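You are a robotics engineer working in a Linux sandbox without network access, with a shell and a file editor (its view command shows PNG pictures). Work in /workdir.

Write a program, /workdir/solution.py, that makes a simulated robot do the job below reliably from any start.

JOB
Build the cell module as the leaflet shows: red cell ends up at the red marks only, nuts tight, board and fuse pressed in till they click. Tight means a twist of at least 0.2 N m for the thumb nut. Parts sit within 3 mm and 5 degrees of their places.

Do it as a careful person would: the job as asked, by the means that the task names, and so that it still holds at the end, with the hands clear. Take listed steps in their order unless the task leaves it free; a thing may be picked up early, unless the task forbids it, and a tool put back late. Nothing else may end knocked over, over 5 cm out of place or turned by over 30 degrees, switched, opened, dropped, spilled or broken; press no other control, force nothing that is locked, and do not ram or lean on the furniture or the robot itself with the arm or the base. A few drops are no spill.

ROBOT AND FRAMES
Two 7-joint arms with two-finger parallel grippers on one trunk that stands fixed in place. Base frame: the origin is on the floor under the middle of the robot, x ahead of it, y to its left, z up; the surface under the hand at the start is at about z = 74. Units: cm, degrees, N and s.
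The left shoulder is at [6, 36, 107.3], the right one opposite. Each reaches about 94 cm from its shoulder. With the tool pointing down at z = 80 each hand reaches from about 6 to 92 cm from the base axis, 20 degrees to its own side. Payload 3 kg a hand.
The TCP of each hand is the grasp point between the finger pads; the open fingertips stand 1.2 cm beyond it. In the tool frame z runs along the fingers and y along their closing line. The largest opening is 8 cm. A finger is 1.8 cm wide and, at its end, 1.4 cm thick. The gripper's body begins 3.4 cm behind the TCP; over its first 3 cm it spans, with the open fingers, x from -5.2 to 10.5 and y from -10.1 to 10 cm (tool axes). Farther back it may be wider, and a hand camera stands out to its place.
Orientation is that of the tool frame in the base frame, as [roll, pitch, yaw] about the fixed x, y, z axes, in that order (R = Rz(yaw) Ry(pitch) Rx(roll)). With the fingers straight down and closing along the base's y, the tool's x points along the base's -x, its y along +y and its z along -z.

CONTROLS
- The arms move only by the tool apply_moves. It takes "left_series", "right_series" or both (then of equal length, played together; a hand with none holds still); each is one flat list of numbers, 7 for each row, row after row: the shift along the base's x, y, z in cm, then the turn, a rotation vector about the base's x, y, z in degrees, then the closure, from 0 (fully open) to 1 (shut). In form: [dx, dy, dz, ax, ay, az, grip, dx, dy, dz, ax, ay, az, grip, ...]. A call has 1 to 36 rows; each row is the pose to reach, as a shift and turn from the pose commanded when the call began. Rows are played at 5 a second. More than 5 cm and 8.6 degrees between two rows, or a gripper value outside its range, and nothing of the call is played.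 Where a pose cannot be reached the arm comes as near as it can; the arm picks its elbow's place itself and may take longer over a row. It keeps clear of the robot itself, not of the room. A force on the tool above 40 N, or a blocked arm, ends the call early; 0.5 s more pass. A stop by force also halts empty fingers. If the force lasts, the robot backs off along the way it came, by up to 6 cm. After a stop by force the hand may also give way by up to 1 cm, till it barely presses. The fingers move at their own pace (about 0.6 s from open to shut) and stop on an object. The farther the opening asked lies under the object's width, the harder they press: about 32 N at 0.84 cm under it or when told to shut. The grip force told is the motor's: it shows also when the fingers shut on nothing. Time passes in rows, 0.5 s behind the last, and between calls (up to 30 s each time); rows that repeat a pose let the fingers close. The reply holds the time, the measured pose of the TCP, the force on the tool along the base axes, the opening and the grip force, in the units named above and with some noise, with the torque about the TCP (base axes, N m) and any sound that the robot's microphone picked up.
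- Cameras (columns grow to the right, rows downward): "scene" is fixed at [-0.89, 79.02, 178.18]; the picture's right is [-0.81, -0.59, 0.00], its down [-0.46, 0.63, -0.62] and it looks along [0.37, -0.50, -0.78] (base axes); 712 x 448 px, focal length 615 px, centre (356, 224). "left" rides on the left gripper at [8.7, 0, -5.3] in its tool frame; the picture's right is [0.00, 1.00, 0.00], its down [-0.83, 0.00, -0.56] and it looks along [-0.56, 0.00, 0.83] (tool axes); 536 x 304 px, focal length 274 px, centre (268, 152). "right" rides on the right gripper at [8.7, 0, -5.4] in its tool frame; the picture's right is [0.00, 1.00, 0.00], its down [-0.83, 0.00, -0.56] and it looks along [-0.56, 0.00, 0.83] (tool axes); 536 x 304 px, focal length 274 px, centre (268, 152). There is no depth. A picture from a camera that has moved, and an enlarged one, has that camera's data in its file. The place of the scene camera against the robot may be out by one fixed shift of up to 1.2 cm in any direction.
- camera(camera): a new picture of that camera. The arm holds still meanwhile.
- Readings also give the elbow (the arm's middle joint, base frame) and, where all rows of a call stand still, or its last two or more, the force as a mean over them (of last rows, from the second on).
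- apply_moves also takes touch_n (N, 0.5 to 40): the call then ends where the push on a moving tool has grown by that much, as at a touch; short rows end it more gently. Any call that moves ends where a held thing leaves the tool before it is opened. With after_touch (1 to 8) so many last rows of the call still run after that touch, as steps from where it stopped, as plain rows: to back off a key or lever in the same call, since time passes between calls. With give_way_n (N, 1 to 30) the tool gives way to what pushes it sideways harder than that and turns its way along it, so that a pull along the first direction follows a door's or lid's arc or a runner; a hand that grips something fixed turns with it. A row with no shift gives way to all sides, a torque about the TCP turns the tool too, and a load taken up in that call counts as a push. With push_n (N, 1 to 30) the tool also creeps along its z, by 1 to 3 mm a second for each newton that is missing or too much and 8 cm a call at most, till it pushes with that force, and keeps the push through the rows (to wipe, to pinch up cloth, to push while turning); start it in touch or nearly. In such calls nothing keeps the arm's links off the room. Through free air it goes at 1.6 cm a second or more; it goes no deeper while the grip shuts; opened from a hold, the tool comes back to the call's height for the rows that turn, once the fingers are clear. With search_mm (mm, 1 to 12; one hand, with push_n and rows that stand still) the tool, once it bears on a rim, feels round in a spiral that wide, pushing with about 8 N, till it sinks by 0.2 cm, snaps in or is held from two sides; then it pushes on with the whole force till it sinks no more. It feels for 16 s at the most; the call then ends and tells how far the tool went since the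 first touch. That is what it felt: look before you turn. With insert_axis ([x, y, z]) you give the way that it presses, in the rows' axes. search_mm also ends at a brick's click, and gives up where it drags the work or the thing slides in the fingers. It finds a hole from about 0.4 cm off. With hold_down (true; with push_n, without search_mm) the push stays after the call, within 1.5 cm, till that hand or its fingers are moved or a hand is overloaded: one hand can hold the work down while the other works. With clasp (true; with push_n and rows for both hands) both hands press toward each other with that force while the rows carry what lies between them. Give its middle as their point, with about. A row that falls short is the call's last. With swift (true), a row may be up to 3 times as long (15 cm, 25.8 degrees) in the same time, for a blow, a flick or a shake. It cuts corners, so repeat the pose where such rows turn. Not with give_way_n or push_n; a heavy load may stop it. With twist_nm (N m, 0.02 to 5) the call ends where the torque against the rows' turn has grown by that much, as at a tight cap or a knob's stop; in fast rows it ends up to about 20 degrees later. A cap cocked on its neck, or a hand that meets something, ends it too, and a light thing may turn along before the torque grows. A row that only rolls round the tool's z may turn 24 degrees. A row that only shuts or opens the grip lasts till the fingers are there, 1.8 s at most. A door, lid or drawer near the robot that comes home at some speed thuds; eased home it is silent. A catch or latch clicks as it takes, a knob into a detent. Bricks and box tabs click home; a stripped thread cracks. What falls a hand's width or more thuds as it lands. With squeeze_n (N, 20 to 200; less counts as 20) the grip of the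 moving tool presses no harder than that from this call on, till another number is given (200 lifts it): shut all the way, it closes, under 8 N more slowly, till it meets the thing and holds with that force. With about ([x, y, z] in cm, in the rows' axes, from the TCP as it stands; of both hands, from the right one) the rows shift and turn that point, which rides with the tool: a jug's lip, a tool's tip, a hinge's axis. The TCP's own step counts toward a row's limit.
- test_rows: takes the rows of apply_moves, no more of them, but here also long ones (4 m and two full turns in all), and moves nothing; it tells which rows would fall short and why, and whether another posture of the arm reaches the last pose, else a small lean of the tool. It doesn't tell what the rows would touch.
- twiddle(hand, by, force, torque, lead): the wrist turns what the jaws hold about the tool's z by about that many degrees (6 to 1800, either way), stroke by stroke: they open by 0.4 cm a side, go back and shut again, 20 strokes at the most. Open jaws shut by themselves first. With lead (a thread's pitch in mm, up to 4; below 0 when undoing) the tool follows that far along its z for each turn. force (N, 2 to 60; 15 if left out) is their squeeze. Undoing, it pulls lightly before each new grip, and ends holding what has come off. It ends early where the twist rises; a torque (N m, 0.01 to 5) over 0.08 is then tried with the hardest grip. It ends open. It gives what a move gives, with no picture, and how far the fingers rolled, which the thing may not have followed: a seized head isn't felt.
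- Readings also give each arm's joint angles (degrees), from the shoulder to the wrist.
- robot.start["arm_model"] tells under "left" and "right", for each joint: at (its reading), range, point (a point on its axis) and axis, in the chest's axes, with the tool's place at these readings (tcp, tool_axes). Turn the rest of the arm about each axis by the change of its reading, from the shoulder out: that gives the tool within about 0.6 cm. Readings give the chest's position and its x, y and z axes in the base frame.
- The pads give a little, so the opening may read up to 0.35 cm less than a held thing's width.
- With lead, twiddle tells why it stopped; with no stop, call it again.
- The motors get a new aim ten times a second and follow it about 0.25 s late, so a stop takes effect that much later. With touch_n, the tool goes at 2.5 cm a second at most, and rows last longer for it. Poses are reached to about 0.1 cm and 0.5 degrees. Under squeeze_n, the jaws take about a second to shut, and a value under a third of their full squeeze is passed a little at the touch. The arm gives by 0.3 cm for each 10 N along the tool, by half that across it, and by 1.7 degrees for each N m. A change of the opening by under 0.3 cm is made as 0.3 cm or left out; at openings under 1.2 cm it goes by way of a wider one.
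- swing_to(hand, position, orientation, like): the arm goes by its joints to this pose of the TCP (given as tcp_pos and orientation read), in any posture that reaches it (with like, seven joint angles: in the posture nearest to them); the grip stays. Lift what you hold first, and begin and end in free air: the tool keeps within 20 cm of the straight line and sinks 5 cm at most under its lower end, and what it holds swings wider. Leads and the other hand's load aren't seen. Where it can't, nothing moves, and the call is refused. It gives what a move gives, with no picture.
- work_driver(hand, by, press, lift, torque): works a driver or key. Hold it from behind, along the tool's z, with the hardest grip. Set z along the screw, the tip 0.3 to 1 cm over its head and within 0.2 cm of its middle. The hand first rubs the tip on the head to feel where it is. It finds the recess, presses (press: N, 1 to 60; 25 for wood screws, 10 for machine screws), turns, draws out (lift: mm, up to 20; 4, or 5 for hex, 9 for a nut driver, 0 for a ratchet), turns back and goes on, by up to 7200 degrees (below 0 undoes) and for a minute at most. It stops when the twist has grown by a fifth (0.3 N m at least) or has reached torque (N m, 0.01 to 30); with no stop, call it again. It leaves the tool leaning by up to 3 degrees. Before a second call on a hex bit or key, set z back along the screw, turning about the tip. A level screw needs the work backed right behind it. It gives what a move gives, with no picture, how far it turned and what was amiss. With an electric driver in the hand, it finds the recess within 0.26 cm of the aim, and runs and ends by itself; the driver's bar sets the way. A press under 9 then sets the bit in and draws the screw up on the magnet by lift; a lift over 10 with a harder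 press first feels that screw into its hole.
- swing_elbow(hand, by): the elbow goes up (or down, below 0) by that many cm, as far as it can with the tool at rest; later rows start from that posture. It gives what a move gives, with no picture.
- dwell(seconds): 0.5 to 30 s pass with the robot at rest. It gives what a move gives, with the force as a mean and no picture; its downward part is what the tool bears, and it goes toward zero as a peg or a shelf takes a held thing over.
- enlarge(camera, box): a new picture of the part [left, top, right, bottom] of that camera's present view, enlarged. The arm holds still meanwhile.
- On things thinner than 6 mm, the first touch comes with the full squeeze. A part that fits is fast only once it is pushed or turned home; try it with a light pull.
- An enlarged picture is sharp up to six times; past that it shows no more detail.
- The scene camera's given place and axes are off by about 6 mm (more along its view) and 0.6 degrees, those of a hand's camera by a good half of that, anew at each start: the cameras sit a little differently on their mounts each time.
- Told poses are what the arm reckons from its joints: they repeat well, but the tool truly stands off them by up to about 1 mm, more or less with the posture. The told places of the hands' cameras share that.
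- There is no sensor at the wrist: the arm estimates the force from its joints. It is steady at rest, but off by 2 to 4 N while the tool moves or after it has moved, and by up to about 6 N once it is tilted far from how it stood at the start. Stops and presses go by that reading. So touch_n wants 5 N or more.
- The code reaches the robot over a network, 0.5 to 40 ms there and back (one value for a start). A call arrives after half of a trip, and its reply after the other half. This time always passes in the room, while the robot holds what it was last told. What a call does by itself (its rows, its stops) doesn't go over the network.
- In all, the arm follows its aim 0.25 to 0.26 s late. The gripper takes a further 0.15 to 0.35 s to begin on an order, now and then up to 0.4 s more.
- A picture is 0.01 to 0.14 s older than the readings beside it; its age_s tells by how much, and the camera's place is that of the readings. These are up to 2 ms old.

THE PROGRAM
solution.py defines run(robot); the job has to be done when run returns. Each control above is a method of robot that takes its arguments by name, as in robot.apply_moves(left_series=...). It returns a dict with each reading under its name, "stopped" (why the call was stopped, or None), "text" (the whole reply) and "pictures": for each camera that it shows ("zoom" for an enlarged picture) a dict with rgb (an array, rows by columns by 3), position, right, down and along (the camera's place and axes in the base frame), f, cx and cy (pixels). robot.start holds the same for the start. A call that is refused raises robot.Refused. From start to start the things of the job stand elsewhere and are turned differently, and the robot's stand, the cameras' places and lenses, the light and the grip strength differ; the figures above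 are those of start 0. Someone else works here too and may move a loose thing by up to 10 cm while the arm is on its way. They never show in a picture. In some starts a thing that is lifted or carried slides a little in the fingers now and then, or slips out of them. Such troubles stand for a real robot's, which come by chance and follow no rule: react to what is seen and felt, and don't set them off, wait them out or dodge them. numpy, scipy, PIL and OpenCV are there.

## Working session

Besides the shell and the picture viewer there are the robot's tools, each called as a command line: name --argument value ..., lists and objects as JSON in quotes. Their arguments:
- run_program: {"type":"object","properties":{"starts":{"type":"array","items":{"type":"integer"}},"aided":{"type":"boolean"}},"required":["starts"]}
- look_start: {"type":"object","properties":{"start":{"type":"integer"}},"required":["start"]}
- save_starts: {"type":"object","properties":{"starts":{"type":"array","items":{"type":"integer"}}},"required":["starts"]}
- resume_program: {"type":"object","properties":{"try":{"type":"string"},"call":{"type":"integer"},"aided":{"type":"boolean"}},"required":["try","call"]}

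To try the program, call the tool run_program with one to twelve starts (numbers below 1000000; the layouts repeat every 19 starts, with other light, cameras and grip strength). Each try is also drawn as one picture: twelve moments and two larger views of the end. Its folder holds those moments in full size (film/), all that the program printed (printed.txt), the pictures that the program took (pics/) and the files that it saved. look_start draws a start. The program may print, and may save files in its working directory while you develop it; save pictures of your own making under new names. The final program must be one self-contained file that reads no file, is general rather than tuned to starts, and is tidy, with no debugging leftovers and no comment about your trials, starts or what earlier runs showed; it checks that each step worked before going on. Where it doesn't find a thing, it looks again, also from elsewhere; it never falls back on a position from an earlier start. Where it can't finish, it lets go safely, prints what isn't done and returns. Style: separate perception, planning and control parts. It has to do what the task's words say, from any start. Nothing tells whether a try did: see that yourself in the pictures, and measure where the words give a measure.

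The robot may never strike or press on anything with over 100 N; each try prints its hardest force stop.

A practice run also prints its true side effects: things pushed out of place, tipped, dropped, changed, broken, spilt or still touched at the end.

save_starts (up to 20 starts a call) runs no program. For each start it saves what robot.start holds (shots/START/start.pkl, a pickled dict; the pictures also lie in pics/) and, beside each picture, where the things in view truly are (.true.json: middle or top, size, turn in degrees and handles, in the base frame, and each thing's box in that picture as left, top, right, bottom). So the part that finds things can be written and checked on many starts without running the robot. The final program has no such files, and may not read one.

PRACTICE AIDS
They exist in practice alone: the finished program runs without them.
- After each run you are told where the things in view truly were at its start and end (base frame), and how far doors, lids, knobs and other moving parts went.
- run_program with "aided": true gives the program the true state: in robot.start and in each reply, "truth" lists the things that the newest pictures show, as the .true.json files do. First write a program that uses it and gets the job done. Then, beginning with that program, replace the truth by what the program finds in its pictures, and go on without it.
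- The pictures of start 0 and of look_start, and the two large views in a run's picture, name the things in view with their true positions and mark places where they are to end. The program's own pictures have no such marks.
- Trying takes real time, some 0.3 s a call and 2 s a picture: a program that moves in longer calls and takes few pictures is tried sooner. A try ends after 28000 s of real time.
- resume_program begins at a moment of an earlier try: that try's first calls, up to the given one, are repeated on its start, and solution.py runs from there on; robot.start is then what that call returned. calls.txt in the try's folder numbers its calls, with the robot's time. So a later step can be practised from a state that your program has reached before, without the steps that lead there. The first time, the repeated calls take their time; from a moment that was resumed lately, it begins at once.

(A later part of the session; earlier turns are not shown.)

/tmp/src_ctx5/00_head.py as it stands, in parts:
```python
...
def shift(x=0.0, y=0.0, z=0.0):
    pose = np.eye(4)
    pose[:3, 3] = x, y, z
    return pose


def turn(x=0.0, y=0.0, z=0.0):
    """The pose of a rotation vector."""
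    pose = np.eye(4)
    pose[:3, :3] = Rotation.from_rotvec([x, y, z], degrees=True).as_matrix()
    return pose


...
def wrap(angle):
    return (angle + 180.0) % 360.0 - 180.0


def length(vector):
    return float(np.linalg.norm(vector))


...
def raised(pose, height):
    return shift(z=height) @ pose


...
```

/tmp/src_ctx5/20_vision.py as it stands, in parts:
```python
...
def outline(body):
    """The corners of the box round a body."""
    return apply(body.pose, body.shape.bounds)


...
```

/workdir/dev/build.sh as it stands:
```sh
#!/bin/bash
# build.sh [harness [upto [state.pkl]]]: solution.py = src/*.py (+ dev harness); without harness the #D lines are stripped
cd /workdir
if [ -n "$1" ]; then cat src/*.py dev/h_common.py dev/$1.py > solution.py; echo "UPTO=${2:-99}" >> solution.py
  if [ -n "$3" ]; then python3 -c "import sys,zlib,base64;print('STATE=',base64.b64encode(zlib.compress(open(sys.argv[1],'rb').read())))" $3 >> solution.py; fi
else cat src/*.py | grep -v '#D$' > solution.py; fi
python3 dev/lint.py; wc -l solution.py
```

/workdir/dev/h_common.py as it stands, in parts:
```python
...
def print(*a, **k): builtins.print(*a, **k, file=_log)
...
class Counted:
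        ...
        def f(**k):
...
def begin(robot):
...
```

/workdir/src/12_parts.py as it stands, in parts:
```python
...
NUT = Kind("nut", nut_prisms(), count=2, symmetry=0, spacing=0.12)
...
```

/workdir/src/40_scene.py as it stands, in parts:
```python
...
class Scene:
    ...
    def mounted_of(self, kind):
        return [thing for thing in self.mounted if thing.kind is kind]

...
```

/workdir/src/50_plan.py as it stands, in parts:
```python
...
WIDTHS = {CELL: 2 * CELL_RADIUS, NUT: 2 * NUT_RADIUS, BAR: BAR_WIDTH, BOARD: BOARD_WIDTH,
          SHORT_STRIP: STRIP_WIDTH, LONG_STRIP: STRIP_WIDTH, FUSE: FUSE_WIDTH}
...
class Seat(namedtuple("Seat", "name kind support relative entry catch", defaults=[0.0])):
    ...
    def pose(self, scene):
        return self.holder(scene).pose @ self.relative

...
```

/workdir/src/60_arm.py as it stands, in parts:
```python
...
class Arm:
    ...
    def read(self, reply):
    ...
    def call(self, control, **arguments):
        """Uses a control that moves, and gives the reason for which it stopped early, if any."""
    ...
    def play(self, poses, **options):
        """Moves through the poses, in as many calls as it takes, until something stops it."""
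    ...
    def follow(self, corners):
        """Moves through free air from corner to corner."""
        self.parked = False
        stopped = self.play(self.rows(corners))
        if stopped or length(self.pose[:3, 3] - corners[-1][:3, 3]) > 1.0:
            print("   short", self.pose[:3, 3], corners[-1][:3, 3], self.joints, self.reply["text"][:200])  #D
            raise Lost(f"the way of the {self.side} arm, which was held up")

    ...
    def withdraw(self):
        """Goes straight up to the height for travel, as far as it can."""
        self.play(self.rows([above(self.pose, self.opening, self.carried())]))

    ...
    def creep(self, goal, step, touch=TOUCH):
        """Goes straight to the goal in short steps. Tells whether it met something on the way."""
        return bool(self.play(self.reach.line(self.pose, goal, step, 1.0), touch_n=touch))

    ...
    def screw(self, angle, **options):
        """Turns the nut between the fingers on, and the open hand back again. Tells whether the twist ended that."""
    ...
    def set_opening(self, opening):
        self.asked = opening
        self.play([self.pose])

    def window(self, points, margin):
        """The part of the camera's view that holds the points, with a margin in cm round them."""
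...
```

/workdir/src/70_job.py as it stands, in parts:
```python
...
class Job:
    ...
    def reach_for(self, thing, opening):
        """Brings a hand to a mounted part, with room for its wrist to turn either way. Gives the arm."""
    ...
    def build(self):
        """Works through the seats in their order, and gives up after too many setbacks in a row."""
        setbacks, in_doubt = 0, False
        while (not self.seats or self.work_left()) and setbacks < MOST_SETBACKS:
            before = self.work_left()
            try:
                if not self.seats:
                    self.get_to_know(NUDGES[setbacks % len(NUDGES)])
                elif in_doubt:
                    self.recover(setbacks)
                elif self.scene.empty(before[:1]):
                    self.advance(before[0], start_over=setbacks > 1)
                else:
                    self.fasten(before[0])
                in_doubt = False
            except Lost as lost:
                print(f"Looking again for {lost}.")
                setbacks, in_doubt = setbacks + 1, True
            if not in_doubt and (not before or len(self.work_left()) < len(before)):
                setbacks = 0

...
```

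```bash
cd /workdir; cat src/30_survey.py; cat dev/h3.py
```

```text
# ======================================================================================
# Perception: finding the things on the table
# ======================================================================================

GRID = 3.0  # map cells in a cm
MAP_LOW, MAP_HIGH = np.array([12.0, -80.0]), np.array([105.0, 70.0])
LEAST_GAIN = 0.15
Layer = namedtuple("Layer", "paint upward height weights")


class Thing(Body):
    def __init__(self, kind, pose):
        super().__init__(kind.shape, pose)
        self.kind, self.seat, self.astray, self.fast = kind, None, False, False


def likeness(colours, paint, upward=1.0):
    """From 1 for the own colour of a paint, given by index, down to 0 for one that it cannot show."""
    alike = np.exp(-0.5 * np.square((colours - shaded(paint, upward)) / PAINT_SPREAD[paint]).sum(-1))
    return np.where(paint == PAINT_INDEX["unknown"], np.float32(0.4), alike)


def balanced(picture):
    """The picture's colours with the light's strength and cast taken out, going by the table."""
    colours = picture.colours[::4, ::4].reshape(-1, 3)
    nominal = colour_space(PAINTS["table"][0])
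    table = nominal
    for width in (0.2, 0.12, 0.1):
        alike = np.linalg.norm(colours[:, 1:] - table[1:], axis=1) < width
        if alike.mean() < 0.03:
            return picture.colours
        table = np.median(colours[alike], axis=0)
    return picture.colours - table + nominal


class Canvas:
    """A picture, with how well the things drawn into it so far explain each of its pixels."""

    def __init__(self, picture, stride=1):
        self.picture, self.stride, self.eye = picture, stride, picture.pose[:3, 3]
        self.colours = balanced(picture)[::stride, ::stride]
        self.pixels = np.dstack(np.meshgrid(*(np.arange(0, count, stride) + 0.5 for count in picture.size)))
        self.rays = picture.rays(self.pixels)
        self.depth = (TABLE_Z - self.eye[2]) / np.minimum(self.rays[..., 2], -1e-3)
        self.explained = likeness(self.colours, PAINT_INDEX["table"])
        self.open = np.ones(self.depth.shape, np.float32)
        for rider in picture.riders:
            self.draw(rider, screen=True)

    def render(self, body):
        """The pixels where the body would show, with its depth and its likeness there."""
        corners = self.picture.project(apply(body.pose, body.shape.bounds))
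        low, high = (np.clip(end / self.stride, 0, self.depth.shape[::-1]).astype(int)
                     for end in (corners.min(0), corners.max(0) + self.stride))
        rows, columns = (grid.ravel() for grid in np.mgrid[low[1]:high[1], low[0]:high[0]])
        back = inverse(body.pose)
        depth, paint, normal = body.shape.cast(apply(back, self.eye), self.rays[rows, columns] @ back[:3, :3].T)
        front = depth < self.depth[rows, columns]
        where = rows[front], columns[front]
        return where, depth[front], likeness(self.colours[where], paint[front], normal[front] @ body.pose[2, :3])

    def draw(self, body, screen=False):
        """Adds a body. Nothing is searched for where a screen shows."""
        where, depth, alike = self.render(body)
        self.depth[where], self.explained[where] = depth, alike
        if screen:
            self.open[where], self.explained[where] = 0.0, np.maximum(alike, 0.3)

    def rewards(self, paints):
        """For each pixel, how much better each of the paints would explain it."""
        return np.dstack([likeness(self.colours, paint, 0.7) - self.explained for paint in paints])

    def sight(self, points):
        """The rows and columns of points, and whether the camera would see them there."""
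        pixels = self.picture.project(points)
        columns, rows = np.moveaxis(np.clip(pixels / self.stride, 0, np.array(self.depth.shape[::-1]) - 1).astype(int), -1, 0)
        near = np.square(points - self.eye).sum(-1) < np.square(self.depth[rows, columns] + 0.2)
        return rows, columns, near & self.picture.shows(pixels)


def gain(canvases, body, mean=True):
    """How much better its pixels are explained with the body than without."""
    total, count = 0.0, 0
    for canvas in canvases:
        where, _, alike = canvas.render(body)
        total, count = total + (alike - canvas.explained[where]).sum(), count + len(alike)
    return total / max(count, 100) if mean else total


def hunt(canvases, body, spreads, count=1200):
    """The pose that explains the pictures best, of many drawn ever more closely round the best so far."""
    random, (points, paints, normals) = np.random.default_rng(0), body.shape.skin
    used, layer = np.unique(paints, return_inverse=True)
    rewards, poses = [canvas.rewards(used) for canvas in canvases], body.pose[None]
    for scale in 0.65 ** np.arange(9):
        steps = scale * random.multivariate_normal(np.zeros(6), spreads, count)
        changes = np.tile(np.eye(4), (count, 1, 1))
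        changes[:, :3, :3], changes[:, :3, 3] = Rotation.from_rotvec(steps[:, 3:], degrees=True).as_matrix(), steps[:, :3]
        poses = np.vstack([poses, poses[np.arange(count) % len(poses)] @ changes])
        axes = poses[:, :3, :3].transpose(0, 2, 1)
        spots, facing, scores = points @ axes + poses[:, None, :3, 3], normals @ axes, 0.0
        for canvas, reward in zip(canvases, rewards):
            (rows, columns, seen), back = canvas.sight(spots), canvas.eye - spots
            area = np.maximum((back * facing).sum(-1), 0) / np.square(back).sum(-1) ** 1.5 * canvas.picture.focal ** 2
            worth = reward[rows, columns, layer]
            scores = scores + (seen * area * np.maximum(worth, (1.1 - scale) * worth)).sum(1)
        poses = poses[np.argsort(-scores)[:40]]
    return poses[0]


class Finder:
    """Searches a top view, made of several pictures, for things that those drawn so far leave unexplained."""

    def __init__(self, pictures):
        self.pictures, self.canvases, self.drawn = pictures, [Canvas(picture) for picture in pictures], []
        self.low, self.high = MAP_LOW, MAP_HIGH

    def top_view(self, images, height):
        """The mean of one image for each picture, laid flat at a height over the table; rows run along y."""
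        xs, ys = np.meshgrid(*(np.arange(low, high, 1 / GRID) for low, high in zip(self.low, self.high)))
        points = np.dstack([xs, ys, np.full_like(xs, TABLE_Z + height)])
        total, weight = 0.0, 0.0
        for canvas, image in zip(self.canvases, images):
            where = (canvas.picture.project(points) - 0.5).astype(np.float32)
            total = total + cv2.remap(image * canvas.open, where, None, cv2.INTER_LINEAR)
            weight = weight + cv2.remap(canvas.open, where, None, cv2.INTER_LINEAR)
        return total / np.maximum(weight, 1.0)

    def find_table(self):
        """Narrows the search to the table top, and gives its near right and far left corners."""
        seen = (self.top_view([canvas.explained for canvas in self.canvases], 0.0) > 0.3).astype(np.uint8)
        seen = cv2.morphologyEx(seen, cv2.MORPH_OPEN, np.ones((5, 5), np.uint8))
        count, _, stats, _ = cv2.connectedComponentsWithStats(seen)
        pieces = stats[1:count][stats[1:count, cv2.CC_STAT_AREA] > 150 * GRID ** 2]
        if not len(pieces):
            raise Lost("the table")
        self.narrow(*(self.low + corner / GRID for corner in (pieces[:, :2].min(0), (pieces[:, :2] + pieces[:, 2:4]).max(0))))
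        return self.low, self.high

    def narrow(self, low, high):
        self.low, self.high = low, high
        for canvas in self.canvases:
            spots = canvas.picture.on_level(canvas.pixels, TABLE_Z)[..., :2]
            canvas.explained[((spots < low) | (spots > high)).any(-1)] = 0.3

    def add(self, body, screen=False):
        self.drawn.append(body)
        for canvas in self.canvases:
            canvas.draw(body, screen)

    def candidates(self, kind, rest, most):
        """The poses at which the kind's top view, resting in that way, fits best."""
        layers = top_layers(kind, rest)
        views = [self.top_view([likeness(canvas.colours, layer.paint, layer.upward) - canvas.explained
                                for canvas in self.canvases], layer.height) for layer in layers]
        size = len(layers[0].weights)
        span = 360 if tilt_of(rest) % 180 > 1 else kind.symmetry
        yaws = np.arange(0, max(span, 1), min(15.0, np.degrees(0.8 / kind.shape.radius)))
        if kind is LEAFLET:
            yaws = np.arange(-12.0, 13.0, 2.0)
        scores = []
        for yaw in yaws:
            spin = cv2.getRotationMatrix2D((size // 2, size // 2), -yaw, 1.0)
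            kernels = [cv2.warpAffine(np.float32(layer.weights), spin, (size, size)) for layer in layers]
            scores.append(sum(cv2.filter2D(view, -1, kernel, borderType=cv2.BORDER_CONSTANT)
                              for view, kernel in zip(views, kernels)))
        scores = np.array(scores)
        peaks = np.argwhere((scores == maximum_filter(scores, 5, mode="wrap")) & (scores > 0.08))
        peaks = peaks[np.argsort(-scores[tuple(peaks.T)])][:most]
        return [flat_pose(*(self.low + np.array([column, row]) / GRID), yaws[turned]) @ rest for turned, row, column in peaks]

    def find(self, kind, count, floor=lambda pose: 0.0, guesses=()):
        """Up to count things of a kind. floor gives the height of what lies under a pose."""
        poses = [raised(pose, floor(pose)) for rest in kind.rests for pose in self.candidates(kind, rest, 2 * count + 3)]
        gains = {thing: gain(self.canvases, thing) for thing in (Thing(kind, pose) for pose in [*poses, *guesses])}
        found, fitted = [], set()
        while gains and len(found) < count:
            thing = max(gains, key=lambda one: gains[one] + 0.1 * (one not in fitted))
            if gains[thing] < (LEAST_GAIN if thing in fitted else LEAST_GAIN / 2):
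                del gains[thing]
            elif thing not in fitted:
                fitted.add(thing)
                reach, rounds = (1.5, 8) if kind is LEAFLET else (0.6, 4)
                share = fit(self.pictures, {thing: resting_doubt(thing, reach)}, self.drawn, reach, rounds)
                thing.agreement = share  #D
                gains[thing] = gain(self.canvases, thing) * (share > 0.25 and self.has_room(thing))
            else:
                if kind.symmetry == 360 and gain(self.canvases, Thing(kind, thing.pose @ turn(z=180))) > gains[thing]:
                    thing.pose = thing.pose @ turn(z=180)
                found.append(thing)
                self.add(thing, screen=kind is LEAFLET)
                thing.gain = gains[thing]  #D
                del gains[thing]
                for other in gains:
                    if length(other.position - thing.position) < 12 and len(found) < count and gains[other]:
                        gains[other] = gain(self.canvases, other) * (separation(other, thing) > -0.5)
        return found

    def has_room(self, thing):
        return all(separation(thing, other) > -1.0 for other in self.drawn)

    def hot_spots(self, kind, most):
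        """The points over the table where the pictures agree best on an unexplained patch of the kind's colours."""
        paints, counts = np.unique(kind.shape.skin[1], return_counts=True)
        axes = [np.arange(low, high) for low, high in zip([*self.low, TABLE_Z + 0.5], [*self.high, TABLE_Z + 13])]
        points, scores = np.stack(np.meshgrid(*axes, indexing="ij"), -1), 0.0
        for canvas in self.canvases:
            rows, columns, seen = canvas.sight(points)
            reward = canvas.rewards(paints[counts > 0.15 * counts.sum()]).max(-1)
            scores = scores + seen * np.maximum(reward, 0.3 * reward)[rows, columns]
        scores = gaussian_filter(scores, 0.7)
        peaks = (scores == maximum_filter(scores, 5)) & (scores > 0.1)
        return points[peaks][np.argsort(-scores[peaks])][:most]

    def best_near(self, thing, shift_doubt, turn_doubt):
        """The thing at whatever pose near its own fits best, whichever way up."""
        pose = hunt(self.canvases, thing, np.diag(np.square([shift_doubt] * 3 + [turn_doubt] * 3)))
        middle = shift(*(thing.shape.low + thing.shape.high) / 2)
        flips = [turn(y=180)] if not thing.kind.symmetry else [turn(x=180), turn(y=180), turn(z=180)]
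        rivals = [Thing(thing.kind, pose @ middle @ flip @ inverse(middle)) for flip in (np.eye(4), *flips)]
        for rival in rivals:
            fit(self.pictures, {rival: [0.3, 0.3, 0.3, 5.0, 5.0, 5.0]}, self.drawn, reach=0.4, rounds=6)
        return max(rivals, key=lambda rival: gain(self.canvases, rival, mean=False))

    def find_astray(self, kind, guesses):
        """A thing that may have fallen anywhere and lie anyhow, or None. guesses are doubtful finds of it."""
        rivals = [self.best_near(Thing(kind, shift(*spot)), 0.8 + kind.shape.radius / 4, 100.0) for spot in self.hot_spots(kind, 2)]
        scores = {thing: gain(self.canvases, thing, mean=False) * (1.15 if thing in guesses else 1.0)
                  for thing in [*rivals, *guesses] if gain(self.canvases, thing) > LEAST_GAIN}
        thing = max(scores, key=scores.get, default=None)
        print("   astray", kind.name, [(t in guesses, np.round(t.position, 1), round(tilt_of(t.pose)), round(v), round(agreement(self.pictures, [t], self.drawn), 2)) for t, v in scores.items()])  #D
        if thing:
            thing.astray = thing not in guesses
            self.add(thing)
        return thing


def is_lying(thing):
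    """Whether a thing has fallen over; a cell that leans counts, too."""
    return abs(tilt_of(thing.pose) - 90) < (78 if thing.kind is CELL else 45)


def resting_doubt(thing, reach):
    """The doubt about a thing at rest; one that has fallen may be propped on something."""
    height, tilt = (0.25, 5.0) if is_lying(thing) or thing.astray else (0.06, 0.3)
    return doubt(thing.pose, [reach, reach, height, tilt, tilt, 6.0])


def top_layers(kind, rest):
    """The kind as seen from above, in layers of one paint and height each.

    A last layer rings it and counts against it, so that a part is not found inside a larger patch of its colour.
    """
    reach = int(np.linalg.norm(apply(rest, kind.shape.wire)[:, :2], axis=1).max() * GRID) + 4
    xs, ys = np.mgrid[-reach:reach + 1, -reach:reach + 1][::-1] / GRID
    back, eye = inverse(rest), 1000 * UP
    rays = unit(np.column_stack([xs.ravel(), ys.ravel(), np.zeros(xs.size)]) - eye)
    depth, paints, _ = kind.shape.cast(apply(back, eye), rays @ back[:3, :3].T)
    covered = np.isfinite(depth).reshape(xs.shape)
    heights = np.where(covered, (eye[2] + np.nan_to_num(depth, posinf=0) * rays[:, 2]).reshape(xs.shape), np.inf)
    paints, layers = paints.reshape(xs.shape), []
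    ceiling = 7.5 if kind is LEAFLET else 13.5
    for paint, level in itertools.product(np.unique(paints[covered]), np.arange(0, ceiling, 1.5)):
        mask = (paints == paint) & (heights >= level) & (heights < level + 1.5)
        if mask.sum() > 0.01 * covered.sum():
            layers.append(Layer(paint, 1.0, heights[mask].mean(), mask))
    if kind is CELL and heights.min() > 3:
        core = np.hypot(xs, ys) < 0.8
        layers += [Layer(PAINT_INDEX["green"], 0.0, height, core) for height in (2.2, 3.5, 4.8)]
    area = sum(layer.weights.sum() for layer in layers)
    ring = cv2.dilate(np.uint8(heights < ceiling), np.ones((7, 7), np.uint8)).astype(bool) & ~covered
    against = max(layers, key=lambda layer: layer.weights.sum())._replace(weights=-0.3 * ring / ring.sum())
    if kind is LEAFLET:
        against = against._replace(height=0.0, weights=3 * against.weights)
    return [layer._replace(weights=layer.weights / area) for layer in layers] + [against]
def run(robot):
    robot,job,done=begin(robot);print=builtins.print
    def truth(a,nut):
        b=np.array(a.window(outline(nut),0.2));c=(b[:2]+b[2:])/2;robot.enlarge(camera=a.side,box=[*(c-[16,9]),*(c+[16,9])]);print('',end='') if any('nut' in t['name'] for t in robot.last['truth']) else print([t['name'] for t in robot.last['truth']]);T=[t for t in robot.last['truth'] if 'nut' in str(t.get('name',t))]
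        t=min(T,key=lambda t:length(np.array(t['centre'])-nut.position));return t
    for nut in job.scene.mounted_of(NUT)*2:
        a=job.reach_for(nut,WIDTHS[NUT]+1.4);mid=a.pose;t=truth(a,nut);out=[];print(t['centre'],t['foot_top_z'])
        for T in range(12):
            a.follow([mid@turn(z=-40)]);a.set_opening(0.)
            s=a.play([mid@turn(z=k) for k in range(-36,41,4)])
            a.set_opening(3.9);u=truth(a,nut)
            out.append(round(wrap(t['yaw']-u['yaw'])));t=u
            if out[-1]<3 and T>1: break
        print(out,t['centre'])
        a.follow([mid]);a.withdraw()
    save_state(job,robot,0);print('state',robot.n)
```

```bash
cd /workdir; cat > dev/h3.py <<'EOF'
def run(robot):
    robot,job,done=begin(robot);print=builtins.print
    def truth(a,nut):
        b=np.array(a.window(outline(nut),0.2));c=(b[:2]+b[2:])/2;robot.enlarge(camera=a.side,box=[*(c-[16,9]),*(c+[16,9])]);T=[t for t in robot.last['truth'] if 'nut' in str(t.get('name',t))]
        return min(T,key=lambda t:length(np.array(t['centre'])-nut.position))
    nut=job.scene.mounted_of(NUT)[0]
    a=job.reach_for(nut,WIDTHS[NUT]+1.4);mid=a.pose;t=[truth(a,nut)];print(t[0]['centre'],t[0]['yaw'])
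    def rep(tag,f,n=3):
        out=[]
        for _ in range(n):
            x=f();a.set_opening(3.9);a.follow([raised(mid,max(0,a.pose[2,3]-mid[2,3]))]);a.follow([mid]);u=truth(a,nut);out.append((round(wrap(t[0]['yaw']-u['yaw']),1),x));t[0]=u
        print(tag,out,t[0]['centre'])
    def mom():
        a.call('dwell',seconds=4.0);return a.reply[a.side+'_moment'][2]
    def stroke(step,off=np.eye(4)):
        a.follow([mid@turn(z=-48)@off]);a.set_opening(0.);m=mom()
        a.play([mid@turn(z=k)@off for k in range(-48+step,49,step)]);return round(mom()-m,3),a.reply[a.side+'_finger_force']
    def closing():
        a.follow([mid@turn(z=-48)]);a.asked=0.
        a.play([mid@turn(z=k) for k in range(-40,49,8)])
    def top():
        up=raised(mid,1.6);a.follow([up,up@turn(z=-48)]);a.set_opening(1.7);a.creep(raised(a.pose,-1.),0.1);z=a.pose[2,3]-mid[2,3]
        a.play([a.pose]*8,push_n=30.);p=a.pose;m=mom()
        a.play([p@turn(z=k) for k in range(4,90,4)],push_n=30.);m=mom()-m;a.play([raised(a.pose,1.5)]*3);return round(m,3),round(z,2)
    rep('slow',lambda:stroke(4));rep('top',top);rep('fast8',lambda:stroke(8));rep('fast24',lambda:stroke(24));rep('closing',closing)
    rep('twiddle',lambda:a.screw(90,torque=0.6,force=60),2)
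    rep('edge+',lambda:stroke(4,shift(x=1.05)),2);rep('edge-',lambda:stroke(4,shift(x=-1.2)),2)
    a.withdraw()
EOF
dev/build.sh h3 99 runs/043_start7/state0677.pkl
```

```text
UNDEFINED up in top 2263
UNDEFINED z in top 2263
UNDEFINED m in top 2263
2272 solution.py
```

resume_program --try "043_start7" --call 677 --aided true

```text
start 7: the program crashed; ended at 1414 s after 107 calls; force stops 0; side effects: pack nut1 is still touched; picture: runs/044_start7/film.png
truly, at the start (base frame, cm): battery base middle [62.2, -0.9, 79.4], turned -109.0 degrees; battery cell middle [62.2, 30.6, 77.9], turned 95.0 degrees; battery cell middle [52.6, 25.7, 77.9], turned 142.0 degrees; battery cell middle [67.5, 27.0, 77.9], turned -171.0 degrees; battery cell middle [57.2, 30.2, 77.9], turned -124.0 degrees; battery cell middle [45.4, 23.2, 77.5], turned -165.0 degrees; battery cell middle [62.9, 22.6, 77.9], turned -30.0 degrees; battery cell middle [58.9, 16.1, 77.5], turned -46.0 degrees; battery cell middle [66.8, 35.0, 77.9], turned 64.0 degrees; battery cell middle [52.9, 21.8, 77.9], turned 111.0 degrees; battery cell middle [66.8, 15.3, 77.5], turned 127.0 degrees; battery cell middle [57.5, 26.2, 77.9], turned -155.0 degrees; battery cell middle [45.2, 28.3, 77.5], turned 112.0 degrees; battery cell middle [61.8, 34.6, 77.9], turned -61.0 degrees; long contact strip middle [45.7, -31.1, 74.7], turned -88.0 degrees; short contact strip middle [52.3, -27.9, 74.7], turned 88.0 degrees
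truly, at the end (base frame, cm): battery base middle [62.2, -0.8, 79.4], turned -110.0 degrees; battery cell middle [61.2, 2.2, 78.2], turned 170.0 degrees; battery cell middle [59.5, -2.5, 78.2], turned 174.0 degrees; battery cell middle [60.3, -0.2, 78.2], turned -50.0 degrees; battery cell middle [57.8, -7.2, 78.2], turned -66.0 degrees; battery cell middle [58.7, -4.8, 78.2], turned 86.0 degrees; battery cell middle [62.0, 4.5, 78.2], turned -174.0 degrees; battery cell middle [62.8, 6.9, 78.2], turned 107.0 degrees; battery cell middle [62.3, -6.1, 78.2], turned -96.0 degrees; long contact strip middle [60.3, -0.1, 81.8], turned -109.0 degrees; short contact strip middle [64.4, -0.3, 81.8], turned 71.0 degrees; clamp bar middle [62.2, -0.7, 83.6], turned -109.0 degrees; thumb nut middle [65.6, 8.8, 84.1], turned -136.0 degrees; thumb nut middle [58.8, -10.4, 84.1], turned 175.0 degrees; protection board middle [70.0, -22.0, 74.6], turned -90.0 degrees; fuse middle [82.8, -25.9, 74.4], turned 53.0 degrees
[65.5, 8.8, 84.1] -134.0
slow [(0.0, (0.31, 21.8)), (0.0, (0.08, 21.8)), (1.0, (0.03, 21.9))] [65.5, 8.8, 84.1]
top [(0.0, (0.23, np.float64(1.15))), (1.0, (0.21, np.float64(1.16))), (0.0, (0.09, np.float64(1.16)))] [65.9, 9.0, 84.1]
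fast8 [(0.0, (0.15, 21.7)), (0.0, (0.01, 21.8)), (0.0, (0.2, 22.1))] [65.6, 8.8, 84.1]
Traceback (most recent call last):
  File "solution.py", line 2267, in run
    rep('slow',lambda:stroke(4));rep('top',top);rep('fast8',lambda:stroke(8));rep('fast24',lambda:stroke(24));rep('closing',closing)
                                                                              ~~~^^^^^^^^^^^^^^^^^^^^^^^^^^^^
  File "solution.py", line 2253, in rep
    x=f();a.set_opening(3.9);a.follow([raised(mid,max(0,a.pose[2,3]-mid[2,3]))]);a.follow([mid]);u=truth(a,nut);out.append((round(wrap(t[0]['yaw']-u['yaw']),1),x));t[0]=u
  File "solution.py", line 2267, in <lambda>
    rep('slow',lambda:stroke(4));rep('top',top);rep('fast8',lambda:stroke(8));rep('fast24',lambda:stroke(24));rep('closing',closing)
                                                                                                  ~~~~~~^^^^
  File "solution.py", line 2259, in stroke
    a.play([mid@turn(z=k)@off for k in range(-48+step,49,step)]);return round(mom()-m,3),a.reply[a.side+'_finger_force']
    ~~~~~~^^^^^^^^^^^^^^^^^^^^^^^^^^^^^^^^^^^^^^^^^^^^^^^^^^^^^^
  File "solution.py", line 1602, in play
    stopped = self.call("apply_moves", **self.series(poses[:count]), **options)
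  File "solution.py", line 1579, in call
    reply = self.ask(control, **arguments)
  File "solution.py", line 1575, in ask
    raise Lost(f"a way that the robot takes ({refusal})") from None
<run_path>.Lost: a way that the robot takes (row 1 steps farther than a row can; nothing moved)
```

```bash
cd /workdir; python3 - <<'EOF'
s=open('dev/h3.py').read()
s=s.replace("rep('slow',lambda:stroke(4));rep('top',top);rep('fast8',lambda:stroke(8));rep('fast24',lambda:stroke(24));rep('closing',closing)","rep('slow',lambda:stroke(4),6);rep('fast16',lambda:stroke(16));rep('closing',closing)")
s=s.replace("a.set_opening(0.);m=mom()\n","a.set_opening(0.)\n").replace("return round(mom()-m,3),a.reply[a.side+'_finger_force']","m0=a.reply[a.side+'_moment'][2];m=mom();f=a.reply[a.side+'_finger_force'];a.set_opening(3.9);m2=mom();return round(m0-m2,3),round(m-m2,3),f")
s=s.replace("lambda:a.screw(90,torque=0.6,force=60)","lambda:(a.call('twiddle',hand=a.side,by=180,torque=0.6,force=60,lead=1.),a.follow([mid]))")
open('dev/h3.py','w').write(s)
EOF
dev/build.sh h3 99 runs/043_start7/state0677.pkl
```

```text
UNDEFINED up in top 2263
UNDEFINED z in top 2263
UNDEFINED m in top 2263
2272 solution.py
```

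resume_program --try "043_start7" --call 677 --aided true

```text
start 7: the program ran to its end; ended at 1559 s after 174 calls; force stops 0; side effects: none; picture: runs/045_start7/film.png
truly, at the start (base frame, cm): battery base middle [62.2, -0.9, 79.4], turned -109.0 degrees; battery cell middle [62.2, 30.6, 77.9], turned 95.0 degrees; battery cell middle [52.6, 25.7, 77.9], turned 142.0 degrees; battery cell middle [67.5, 27.0, 77.9], turned -171.0 degrees; battery cell middle [57.2, 30.2, 77.9], turned -124.0 degrees; battery cell middle [45.4, 23.2, 77.5], turned -165.0 degrees; battery cell middle [62.9, 22.6, 77.9], turned -30.0 degrees; battery cell middle [58.9, 16.1, 77.5], turned -46.0 degrees; battery cell middle [66.8, 35.0, 77.9], turned 64.0 degrees; battery cell middle [52.9, 21.8, 77.9], turned 111.0 degrees; battery cell middle [66.8, 15.3, 77.5], turned 127.0 degrees; battery cell middle [57.5, 26.2, 77.9], turned -155.0 degrees; battery cell middle [45.2, 28.3, 77.5], turned 112.0 degrees; battery cell middle [61.8, 34.6, 77.9], turned -61.0 degrees; long contact strip middle [45.7, -31.1, 74.7], turned -88.0 degrees; short contact strip middle [52.3, -27.9, 74.7], turned 88.0 degrees
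truly, at the end (base frame, cm): battery base middle [64.0, -2.5, 79.4], turned -121.0 degrees; battery cell middle [63.6, 0.6, 78.2], turned 158.0 degrees; battery cell middle [68.2, 0.7, 78.2], turned -155.0 degrees; battery cell middle [61.0, -3.6, 78.2], turned 162.0 degrees; battery cell middle [62.3, -1.5, 78.2], turned -61.0 degrees; battery cell middle [58.5, -7.9, 78.2], turned -77.0 degrees; battery cell middle [59.7, -5.7, 78.2], turned 74.0 degrees; battery cell middle [64.9, 2.7, 78.2], turned 174.0 degrees; battery cell middle [66.1, 4.9, 78.2], turned 96.0 degrees; battery cell middle [63.1, -7.8, 78.2], turned -107.0 degrees; long contact strip middle [62.3, -1.5, 81.8], turned -121.0 degrees; short contact strip middle [66.3, -2.4, 81.8], turned 59.0 degrees; clamp bar middle [64.0, -2.4, 83.6], turned -121.0 degrees; thumb nut middle [69.3, 6.2, 84.1], turned -150.0 degrees; thumb nut middle [58.7, -11.2, 84.1], turned 163.0 degrees; protection board middle [70.0, -22.0, 74.6], turned -90.0 degrees
[65.5, 8.8, 84.1] -134.0
slow [(0.0, (0.18, 0.11, 22.4)), (0.0, (0.2, 0.09, 21.9)), (1.0, (0.15, 0.04, 21.9)), (0.0, (0.14, -0.02, 22.4)), (1.0, (0.16, 0.06, 22.6)), (0.0, (0.11, 0.04, 22.0))] [65.5, 8.8, 84.1]
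fast16 [(1.0, (0.01, 0.0, 22.3)), (0.0, (0.06, 0.02, 22.5)), (0.0, (-0.02, -0.02, 22.1))] [65.6, 8.9, 84.1]
closing [(0.0, None), (0.0, None), (1.0, None)] [65.6, 8.9, 84.1]
twiddle [(0.0, (None, None)), (0.0, (None, None))] [65.5, 8.9, 84.1]
edge+ [(3.0, (-0.01, 0.0, 17.3)), (54.0, (0.0, -0.02, 17.5))] [58.6, -11.4, 84.1]
edge- [(2.0, (0.04, 0.02, 17.0)), (0.0, (0.0, -0.01, 17.1))] [58.7, -11.2, 84.1]
```

```bash
cd /workdir; cat > dev/h3.py <<'EOF'
def run(robot):
    robot,job,done=begin(robot);print=builtins.print
    def truth(a,nut):
        b=np.array(a.window(outline(nut),0.2));c=(b[:2]+b[2:])/2;robot.enlarge(camera=a.side,box=[*(c-[16,9]),*(c+[16,9])]);T=[t for t in robot.last['truth'] if 'nut' in str(t.get('name',t))]
        t=dict(min(T,key=lambda t:length(np.array(t['centre'])-nut.position)));B=[t for t in robot.last['truth'] if 'bar' in t['name'] or 'base' in t['name']]
        t['yaw']-=B[0]['yaw'] if B else 0;return t
    nut=job.scene.mounted_of(NUT)[0]
    a=job.reach_for(nut,WIDTHS[NUT]+1.4);mid=a.pose;t=[truth(a,nut)];print(t[0]['centre'],t[0]['yaw'])
    def rep(tag,f,n=3):
        out=[]
        for _ in range(n):
            x=f();a.set_opening(3.9);a.follow([raised(mid,max(0,a.pose[2,3]-mid[2,3]))]);a.follow([mid]);u=truth(a,nut);out.append((round(wrap(t[0]['yaw']-u['yaw']),1),x));t[0]=u
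        print(tag,out,t[0]['centre'])
    M=lambda:a.reply[a.side+'_moment'][2]
    def decay():
        a.follow([mid@turn(z=-48)]);a.set_opening(0.)
        a.play([mid@turn(z=k) for k in range(-44,49,4)]);ms=[(a.reply['time_s'],M())]
        for _ in range(5): a.call('dwell',seconds=0.5);ms.append((a.reply['time_s'],M()))
        a.set_opening(3.9);a.call('dwell',seconds=2.);return [(round(x-ms[0][0],1),round(m-M(),2)) for x,m in ms]
    def onbar():
        a.follow([mid@turn(z=-24)]);a.creep(raised(a.pose,-1.),0.1);z=a.pose[2,3]-mid[2,3]
        a.play([a.pose]*8,push_n=30.);a.set_opening(0.);p=a.pose;f=a.reply[a.side+'_wrist_force'][2],a.opening
        a.play([p@turn(z=k) for k in range(4,50,4)],push_n=30.);a.set_opening(3.9);a.play([raised(a.pose,1.2)]*3);return float(round(z,2)),f
    def top():
        up=raised(mid,1.6);a.follow([up,up@turn(z=-24)]);a.set_opening(2.1);a.creep(raised(a.pose,-1.),0.1);z=a.pose[2,3]-mid[2,3]
        a.play([a.pose]*8,push_n=30.);p=a.pose;m=M()
        a.play([p@turn(z=k) for k in range(4,50,4)],push_n=30.);m=M()-m;f=a.reply[a.side+'_wrist_force'][2];a.play([raised(a.pose,1.5)]*3);return round(m,3),f,float(round(z,2))
    rep('decay',decay,4);rep('top',top,4);rep('onbar',onbar,4)
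    a.withdraw()
EOF
dev/build.sh h3 99 runs/043_start7/state0677.pkl
```

```text
UNDEFINED up in top 2266
UNDEFINED z in top 2266
UNDEFINED m in top 2266
UNDEFINED f in top 2266
2273 solution.py
```

resume_program --try "043_start7" --call 677 --aided true

```text
start 7: the program ran to its end; ended at 1410 s after 154 calls; force stops 2, the hardest at 40 N; side effects: none; picture: runs/046_start7/film.png
truly, at the start (base frame, cm): battery base middle [62.2, -0.9, 79.4], turned -109.0 degrees; battery cell middle [62.2, 30.6, 77.9], turned 95.0 degrees; battery cell middle [52.6, 25.7, 77.9], turned 142.0 degrees; battery cell middle [67.5, 27.0, 77.9], turned -171.0 degrees; battery cell middle [57.2, 30.2, 77.9], turned -124.0 degrees; battery cell middle [45.4, 23.2, 77.5], turned -165.0 degrees; battery cell middle [62.9, 22.6, 77.9], turned -30.0 degrees; battery cell middle [58.9, 16.1, 77.5], turned -46.0 degrees; battery cell middle [66.8, 35.0, 77.9], turned 64.0 degrees; battery cell middle [52.9, 21.8, 77.9], turned 111.0 degrees; battery cell middle [66.8, 15.3, 77.5], turned 127.0 degrees; battery cell middle [57.5, 26.2, 77.9], turned -155.0 degrees; battery cell middle [45.2, 28.3, 77.5], turned 112.0 degrees; battery cell middle [61.8, 34.6, 77.9], turned -61.0 degrees; long contact strip middle [45.7, -31.1, 74.7], turned -88.0 degrees; short contact strip middle [52.3, -27.9, 74.7], turned 88.0 degrees
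truly, at the end (base frame, cm): battery base middle [62.2, -0.8, 79.4], turned -110.0 degrees; battery cell middle [61.2, 2.1, 78.2], turned 170.0 degrees; battery cell middle [59.5, -2.5, 78.2], turned 173.0 degrees; battery cell middle [60.4, -0.2, 78.2], turned -50.0 degrees; battery cell middle [57.8, -7.2, 78.2], turned -66.0 degrees; battery cell middle [58.7, -4.9, 78.2], turned 86.0 degrees; battery cell middle [62.0, 4.5, 78.2], turned -175.0 degrees; battery cell middle [62.8, 6.9, 78.2], turned 107.0 degrees; battery cell middle [62.3, -6.2, 78.2], turned -96.0 degrees; long contact strip middle [60.3, -0.2, 81.9], turned -110.0 degrees; short contact strip middle [64.4, -0.3, 81.8], turned 70.0 degrees; clamp bar middle [62.2, -0.7, 83.6], turned -110.0 degrees; thumb nut middle [65.7, 8.8, 84.1], turned 177.0 degrees; thumb nut middle [58.7, -10.4, 84.2], turned 177.0 degrees; protection board middle [70.0, -22.0, 74.6], turned -90.0 degrees; fuse middle [82.8, -25.9, 74.4], turned 53.0 degrees
[65.5, 8.8, 84.1] -25.0
decay [(0.0, [(0.0, 0.11), (1.0, 0.08), (2.0, 0.09), (3.1, 0.05), (4.1, 0.05), (5.1, 0.05)]), (0.0, [(0.0, 0.08), (1.0, 0.12), (2.1, 0.07), (3.1, 0.0), (4.1, 0.03), (5.1, 0.07)]), (1.0, [(0.0, 0.08), (1.1, 0.03), (2.1, 0.05), (3.1, 0.04), (4.1, 0.02), (5.1, -0.02)]), (0.0, [(0.0, 0.11), (1.0, 0.04), (2.0, 0.02), (3.0, 0.0), (4.0, 0.05), (5.0, -0.03)])] [65.5, 8.8, 84.1]
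top [(0.0, (0.0, 31.9, 1.2)), (1.0, (-0.06, 31.8, 1.2)), (0.0, (0.09, 28.7, 1.19)), (0.0, (0.21, 31.6, 1.18))] [65.6, 8.8, 84.1]
onbar [(-4.0, (-0.2, (2.9, 2.47))), (19.0, (-0.2, (29.3, 2.51))), (23.0, (-0.2, (4.0, 2.5))), (8.0, (-0.2, (28.4, 2.51)))] [65.7, 8.8, 84.1]
```

```bash
cd /workdir; for d in runs/03[1-9]_* runs/04[0-2]_*; do f=$d/log.txt; [ -f $f ] || continue; awk -v d=$d '/^== [0-9]/{cur=$0} /Looking again/{sub(/call.*/,"",cur); print d, cur, "|", $0}' $f | sed 's/runs\///; s/Looking again for//' | cut -c1-140; done | awk '{k=$0; if(k==p){n++} else {if(p!="")print p, (n>1?"x"n:""); n=1; p=k}} END{print p, n}' | head -90
```

```text
033_start1 == 11  cell 5 of the short row  |   strange 2.0 a thing that was moved. 
033_start1 == 13  blue strip  |  a way to take the short strip. x8
033_start13 == 9  cell 4 of the short row  |  the cell, which slipped out of the fingers. 
033_start13 == 13  blue strip  |  a way to take the short strip. x8
033_start2 == 13  blue strip  |  a way to take the short strip. x8
033_start3 == 11  cell 5 of the short row  |  the way of the left arm, which was held up. x2
033_start3 == 13  blue strip  |  a way to take the short strip. x8
033_start5 == 10  cell 3 of the short row  |  the cell, which slipped out of the fingers. 
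033_start5 == 13  blue strip  |  a way to take the short strip. x8
033_start9 == 9  cell 4 of the short row  |  a way for the left arm. 
033_start9 == 13  blue strip  |  a way to take the short strip. x8
036_start0 == 10  cell 3 of the short row  |  a way that the robot takes (it found no way there; nothing moved). x8
036_start10 == 15  clamp bar  |  the way of the right arm, which was held up. 
036_start10 == 15  clamp bar  |  the clamp bar, which slipped out of the fingers. 
036_start10 == 18  board  |   strange 17.3 a thing that was moved. 
036_start11 == 3  cell 4 of the long row  |  the cell, which slipped out of the fingers. 
036_start11 == 10  cell 3 of the short row  |  the cell, which slipped out of the fingers. 
036_start11 == 12  cell 1 of the short row  |  a way to take the cell. x8
036_start12 == 0  cell 7 of the long row  |   strange 4.0 a thing that was moved. 
036_start12 == 0  cell 7 of the long row  |  a way that the robot takes (it found no way there; nothing moved). x7
036_start17 == 12  cell 1 of the short row  |  a way that the robot takes (row 1 steps farther than a row can; nothing moved). 
036_start17 == 12  cell 1 of the short row  |  the way of the left arm, which was held up. x7
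036_start18 == 13  blue strip  |  the short strip. 
036_start3 == 13  blue strip  |  the short strip. x8
036_start4 == 4  cell 3 of the long row  |  the cell, which slipped out of the fingers. 
036_start4 == 12  cell 1 of the short row  |  the room round the cell. x3
036_start6 == 3  cell 4 of the long row  |  the cell, which slipped out of the fingers. 
036_start6 == 10  cell 3 of the short row  |  the cell, which slipped out of the fingers. 
036_start6 == 19  fuse  |  the clamp bar. 
036_start6 == 19  fuse  |  a way that the robot takes (it found no way there; nothing moved). x7
036_start7 == 18  board  |  the board, which slipped out of the fingers. 
036_start8 == 8  cell 2 of the short row  |  the cell, which slipped out of the fingers. 
036_start8 == 12  cell 6 of the short row  |  a way to take the cell. 
036_start8 == 13  blue strip  |  the short strip. 
036_start8 == 18  board  |   strange 2.5 a thing that was moved. 1
```

```bash
cd /workdir; grep -h "look short strip\|look long strip\|look clamp\|look board\|look nut\|look fuse" runs/036_*/log.txt | sed 's/.*look //' | awk '{k=$1" "($2=="strip"||$2=="bar"?$2:""); for(i=1;i<=NF;i++) if($i=="share") a[k]=a[k]" "$(i+1)} END{for(k in a)print k":"a[k]}'; grep -n "look short strip" runs/036_start3/log.txt runs/036_start18/log.txt runs/036_start8/log.txt| head -8 | cut -c1-170; cat dev/show.py; grep -n "^def " dev/tools.py
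```

```text
board : 0.62 0.57 0.60 0.83 0.74 0.72 0.54 0.57 0.68 0.64 0.65 0.72
fuse : 0.90 0.78 0.76 0.78 0.88 0.80 0.89 0.65 0.95 0.83 0.73
nut : 0.86 0.83 0.89 0.87 0.88 0.89 0.86 0.89 0.86 0.87 0.90 0.88 0.86 0.91
clamp bar: 0.98 0.98 0.96 0.95 0.95 0.92 0.96 0.98
long strip: 0.82 0.86 0.82 0.98 0.96 0.75 0.78 0.81 0.96
short strip: 0.55 0.57 0.45 0.54 0.59 0.58 0.55 0.58 0.58 0.57 0.58 0.54 0.56 0.54 0.53 0.52 0.54
runs/036_start3/log.txt:123:  strange 0.0  [74]  look short strip 1 share 0.59 [ 0.04 -0.05  0.01] [ 33.61 -44.43  74.  ] 0
runs/036_start3/log.txt:130:  strange 0.0  [75]  look short strip 1 share 0.58 [ 0.01 -0.04 -0.01] [ 33.57 -44.42  73.99] 0
runs/036_start3/log.txt:140:  strange 0.0  [76]  look short strip 1 share 0.55 [ 0.03 -0.09 -0.01] [ 33.59 -44.44  73.97] 0
runs/036_start3/log.txt:149:  strange 0.0  [77]  look short strip 1 share 0.58 [ 0.05 -0.03  0.01] [ 33.61 -44.42  73.98] 0
runs/036_start3/log.txt:156:  strange 0.0  [78]  look short strip 1 share 0.58 [-0.01 -0.09  0.  ] [ 33.57 -44.44  73.98] 0
runs/036_start3/log.txt:163:  strange 0.0  [79]  look short strip 1 share 0.57 [ 0.03 -0.07  0.  ] [ 33.6  -44.43  73.97] 0
runs/036_start3/log.txt:172:  strange 0.0  [80]  look short strip 1 share 0.58 [ 0.02 -0.04  0.  ] [ 33.59 -44.44  73.98] 0
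runs/036_start3/log.txt:179:  strange 0.0  [81]  look short strip 1 share 0.54 [ 0.04 -0.04  0.01] [ 33.61 -44.4   73.99] 0
exec(open('/workdir/dev/tools.py').read())
K={k.name:k for k in list(globals().values()) if isinstance(k,Kind)}
def loadfit(run,n):
    d=pickle.load(open(glob.glob(f'/workdir/runs/{run}*/fit{int(n):03d}.pkl')[0],'rb'));pics=[]
    for c in d['pics']:
        m=Mount();m.pose=c['mount'];pics.append(Picture(c,m,[Body(finger_shape(round(c['open'],1)),c['tool'])]+[Thing(K[a],b) for a,b in c.get('riders',[])]))
    for p in pics: p.riders=[r for r in p.riders]
    return pics,[Thing(K[n],a) for n,b,a,_ in d['free']],[Thing(K[n],p) for n,p in d['others']],d
if __name__=='__main__':
    os.system("rm -f /workdir/v/a.png")
    ims=[]
    for n in sys.argv[3:]:
        pics,free,oth,d=loadfit(sys.argv[1],n)
        for p in pics: ims.append(draw(p,free,oth,sc=float(sys.argv[2]),crop=False))
    sheet(ims)
4:def loadpic(run,n,mount=None):
8:def loadlog(s): return pickle.load(open(glob.glob(f'/workdir/runs/00[67]_start{s}/log.pkl')[0],'rb'))
9:def draw(pic,bodies,others=(),sc=2,crop=True,rot=True,gamma=0.75):
20:def sheet(ims,name='a',W=1600):
31:def ortho(pic,pose,xr,yr,s=40,gamma=0.65):
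40:def refine(maker,par,free,groups,iters=5,reach0=8,spacing=.25,verbose=True,mounts=False):
67:def calib(s,side,extra=(),verbose=True):
79:def toolpose(r,side):
81:def wire(pic,bodies,sc=2,col=(0,255,0),im=None):
92:def loadscene(s):
100:def topview(S,extra=(),sc=5,label=''):
114:def loadstate(run,n):
120:def runpics(run,st,nums):
```

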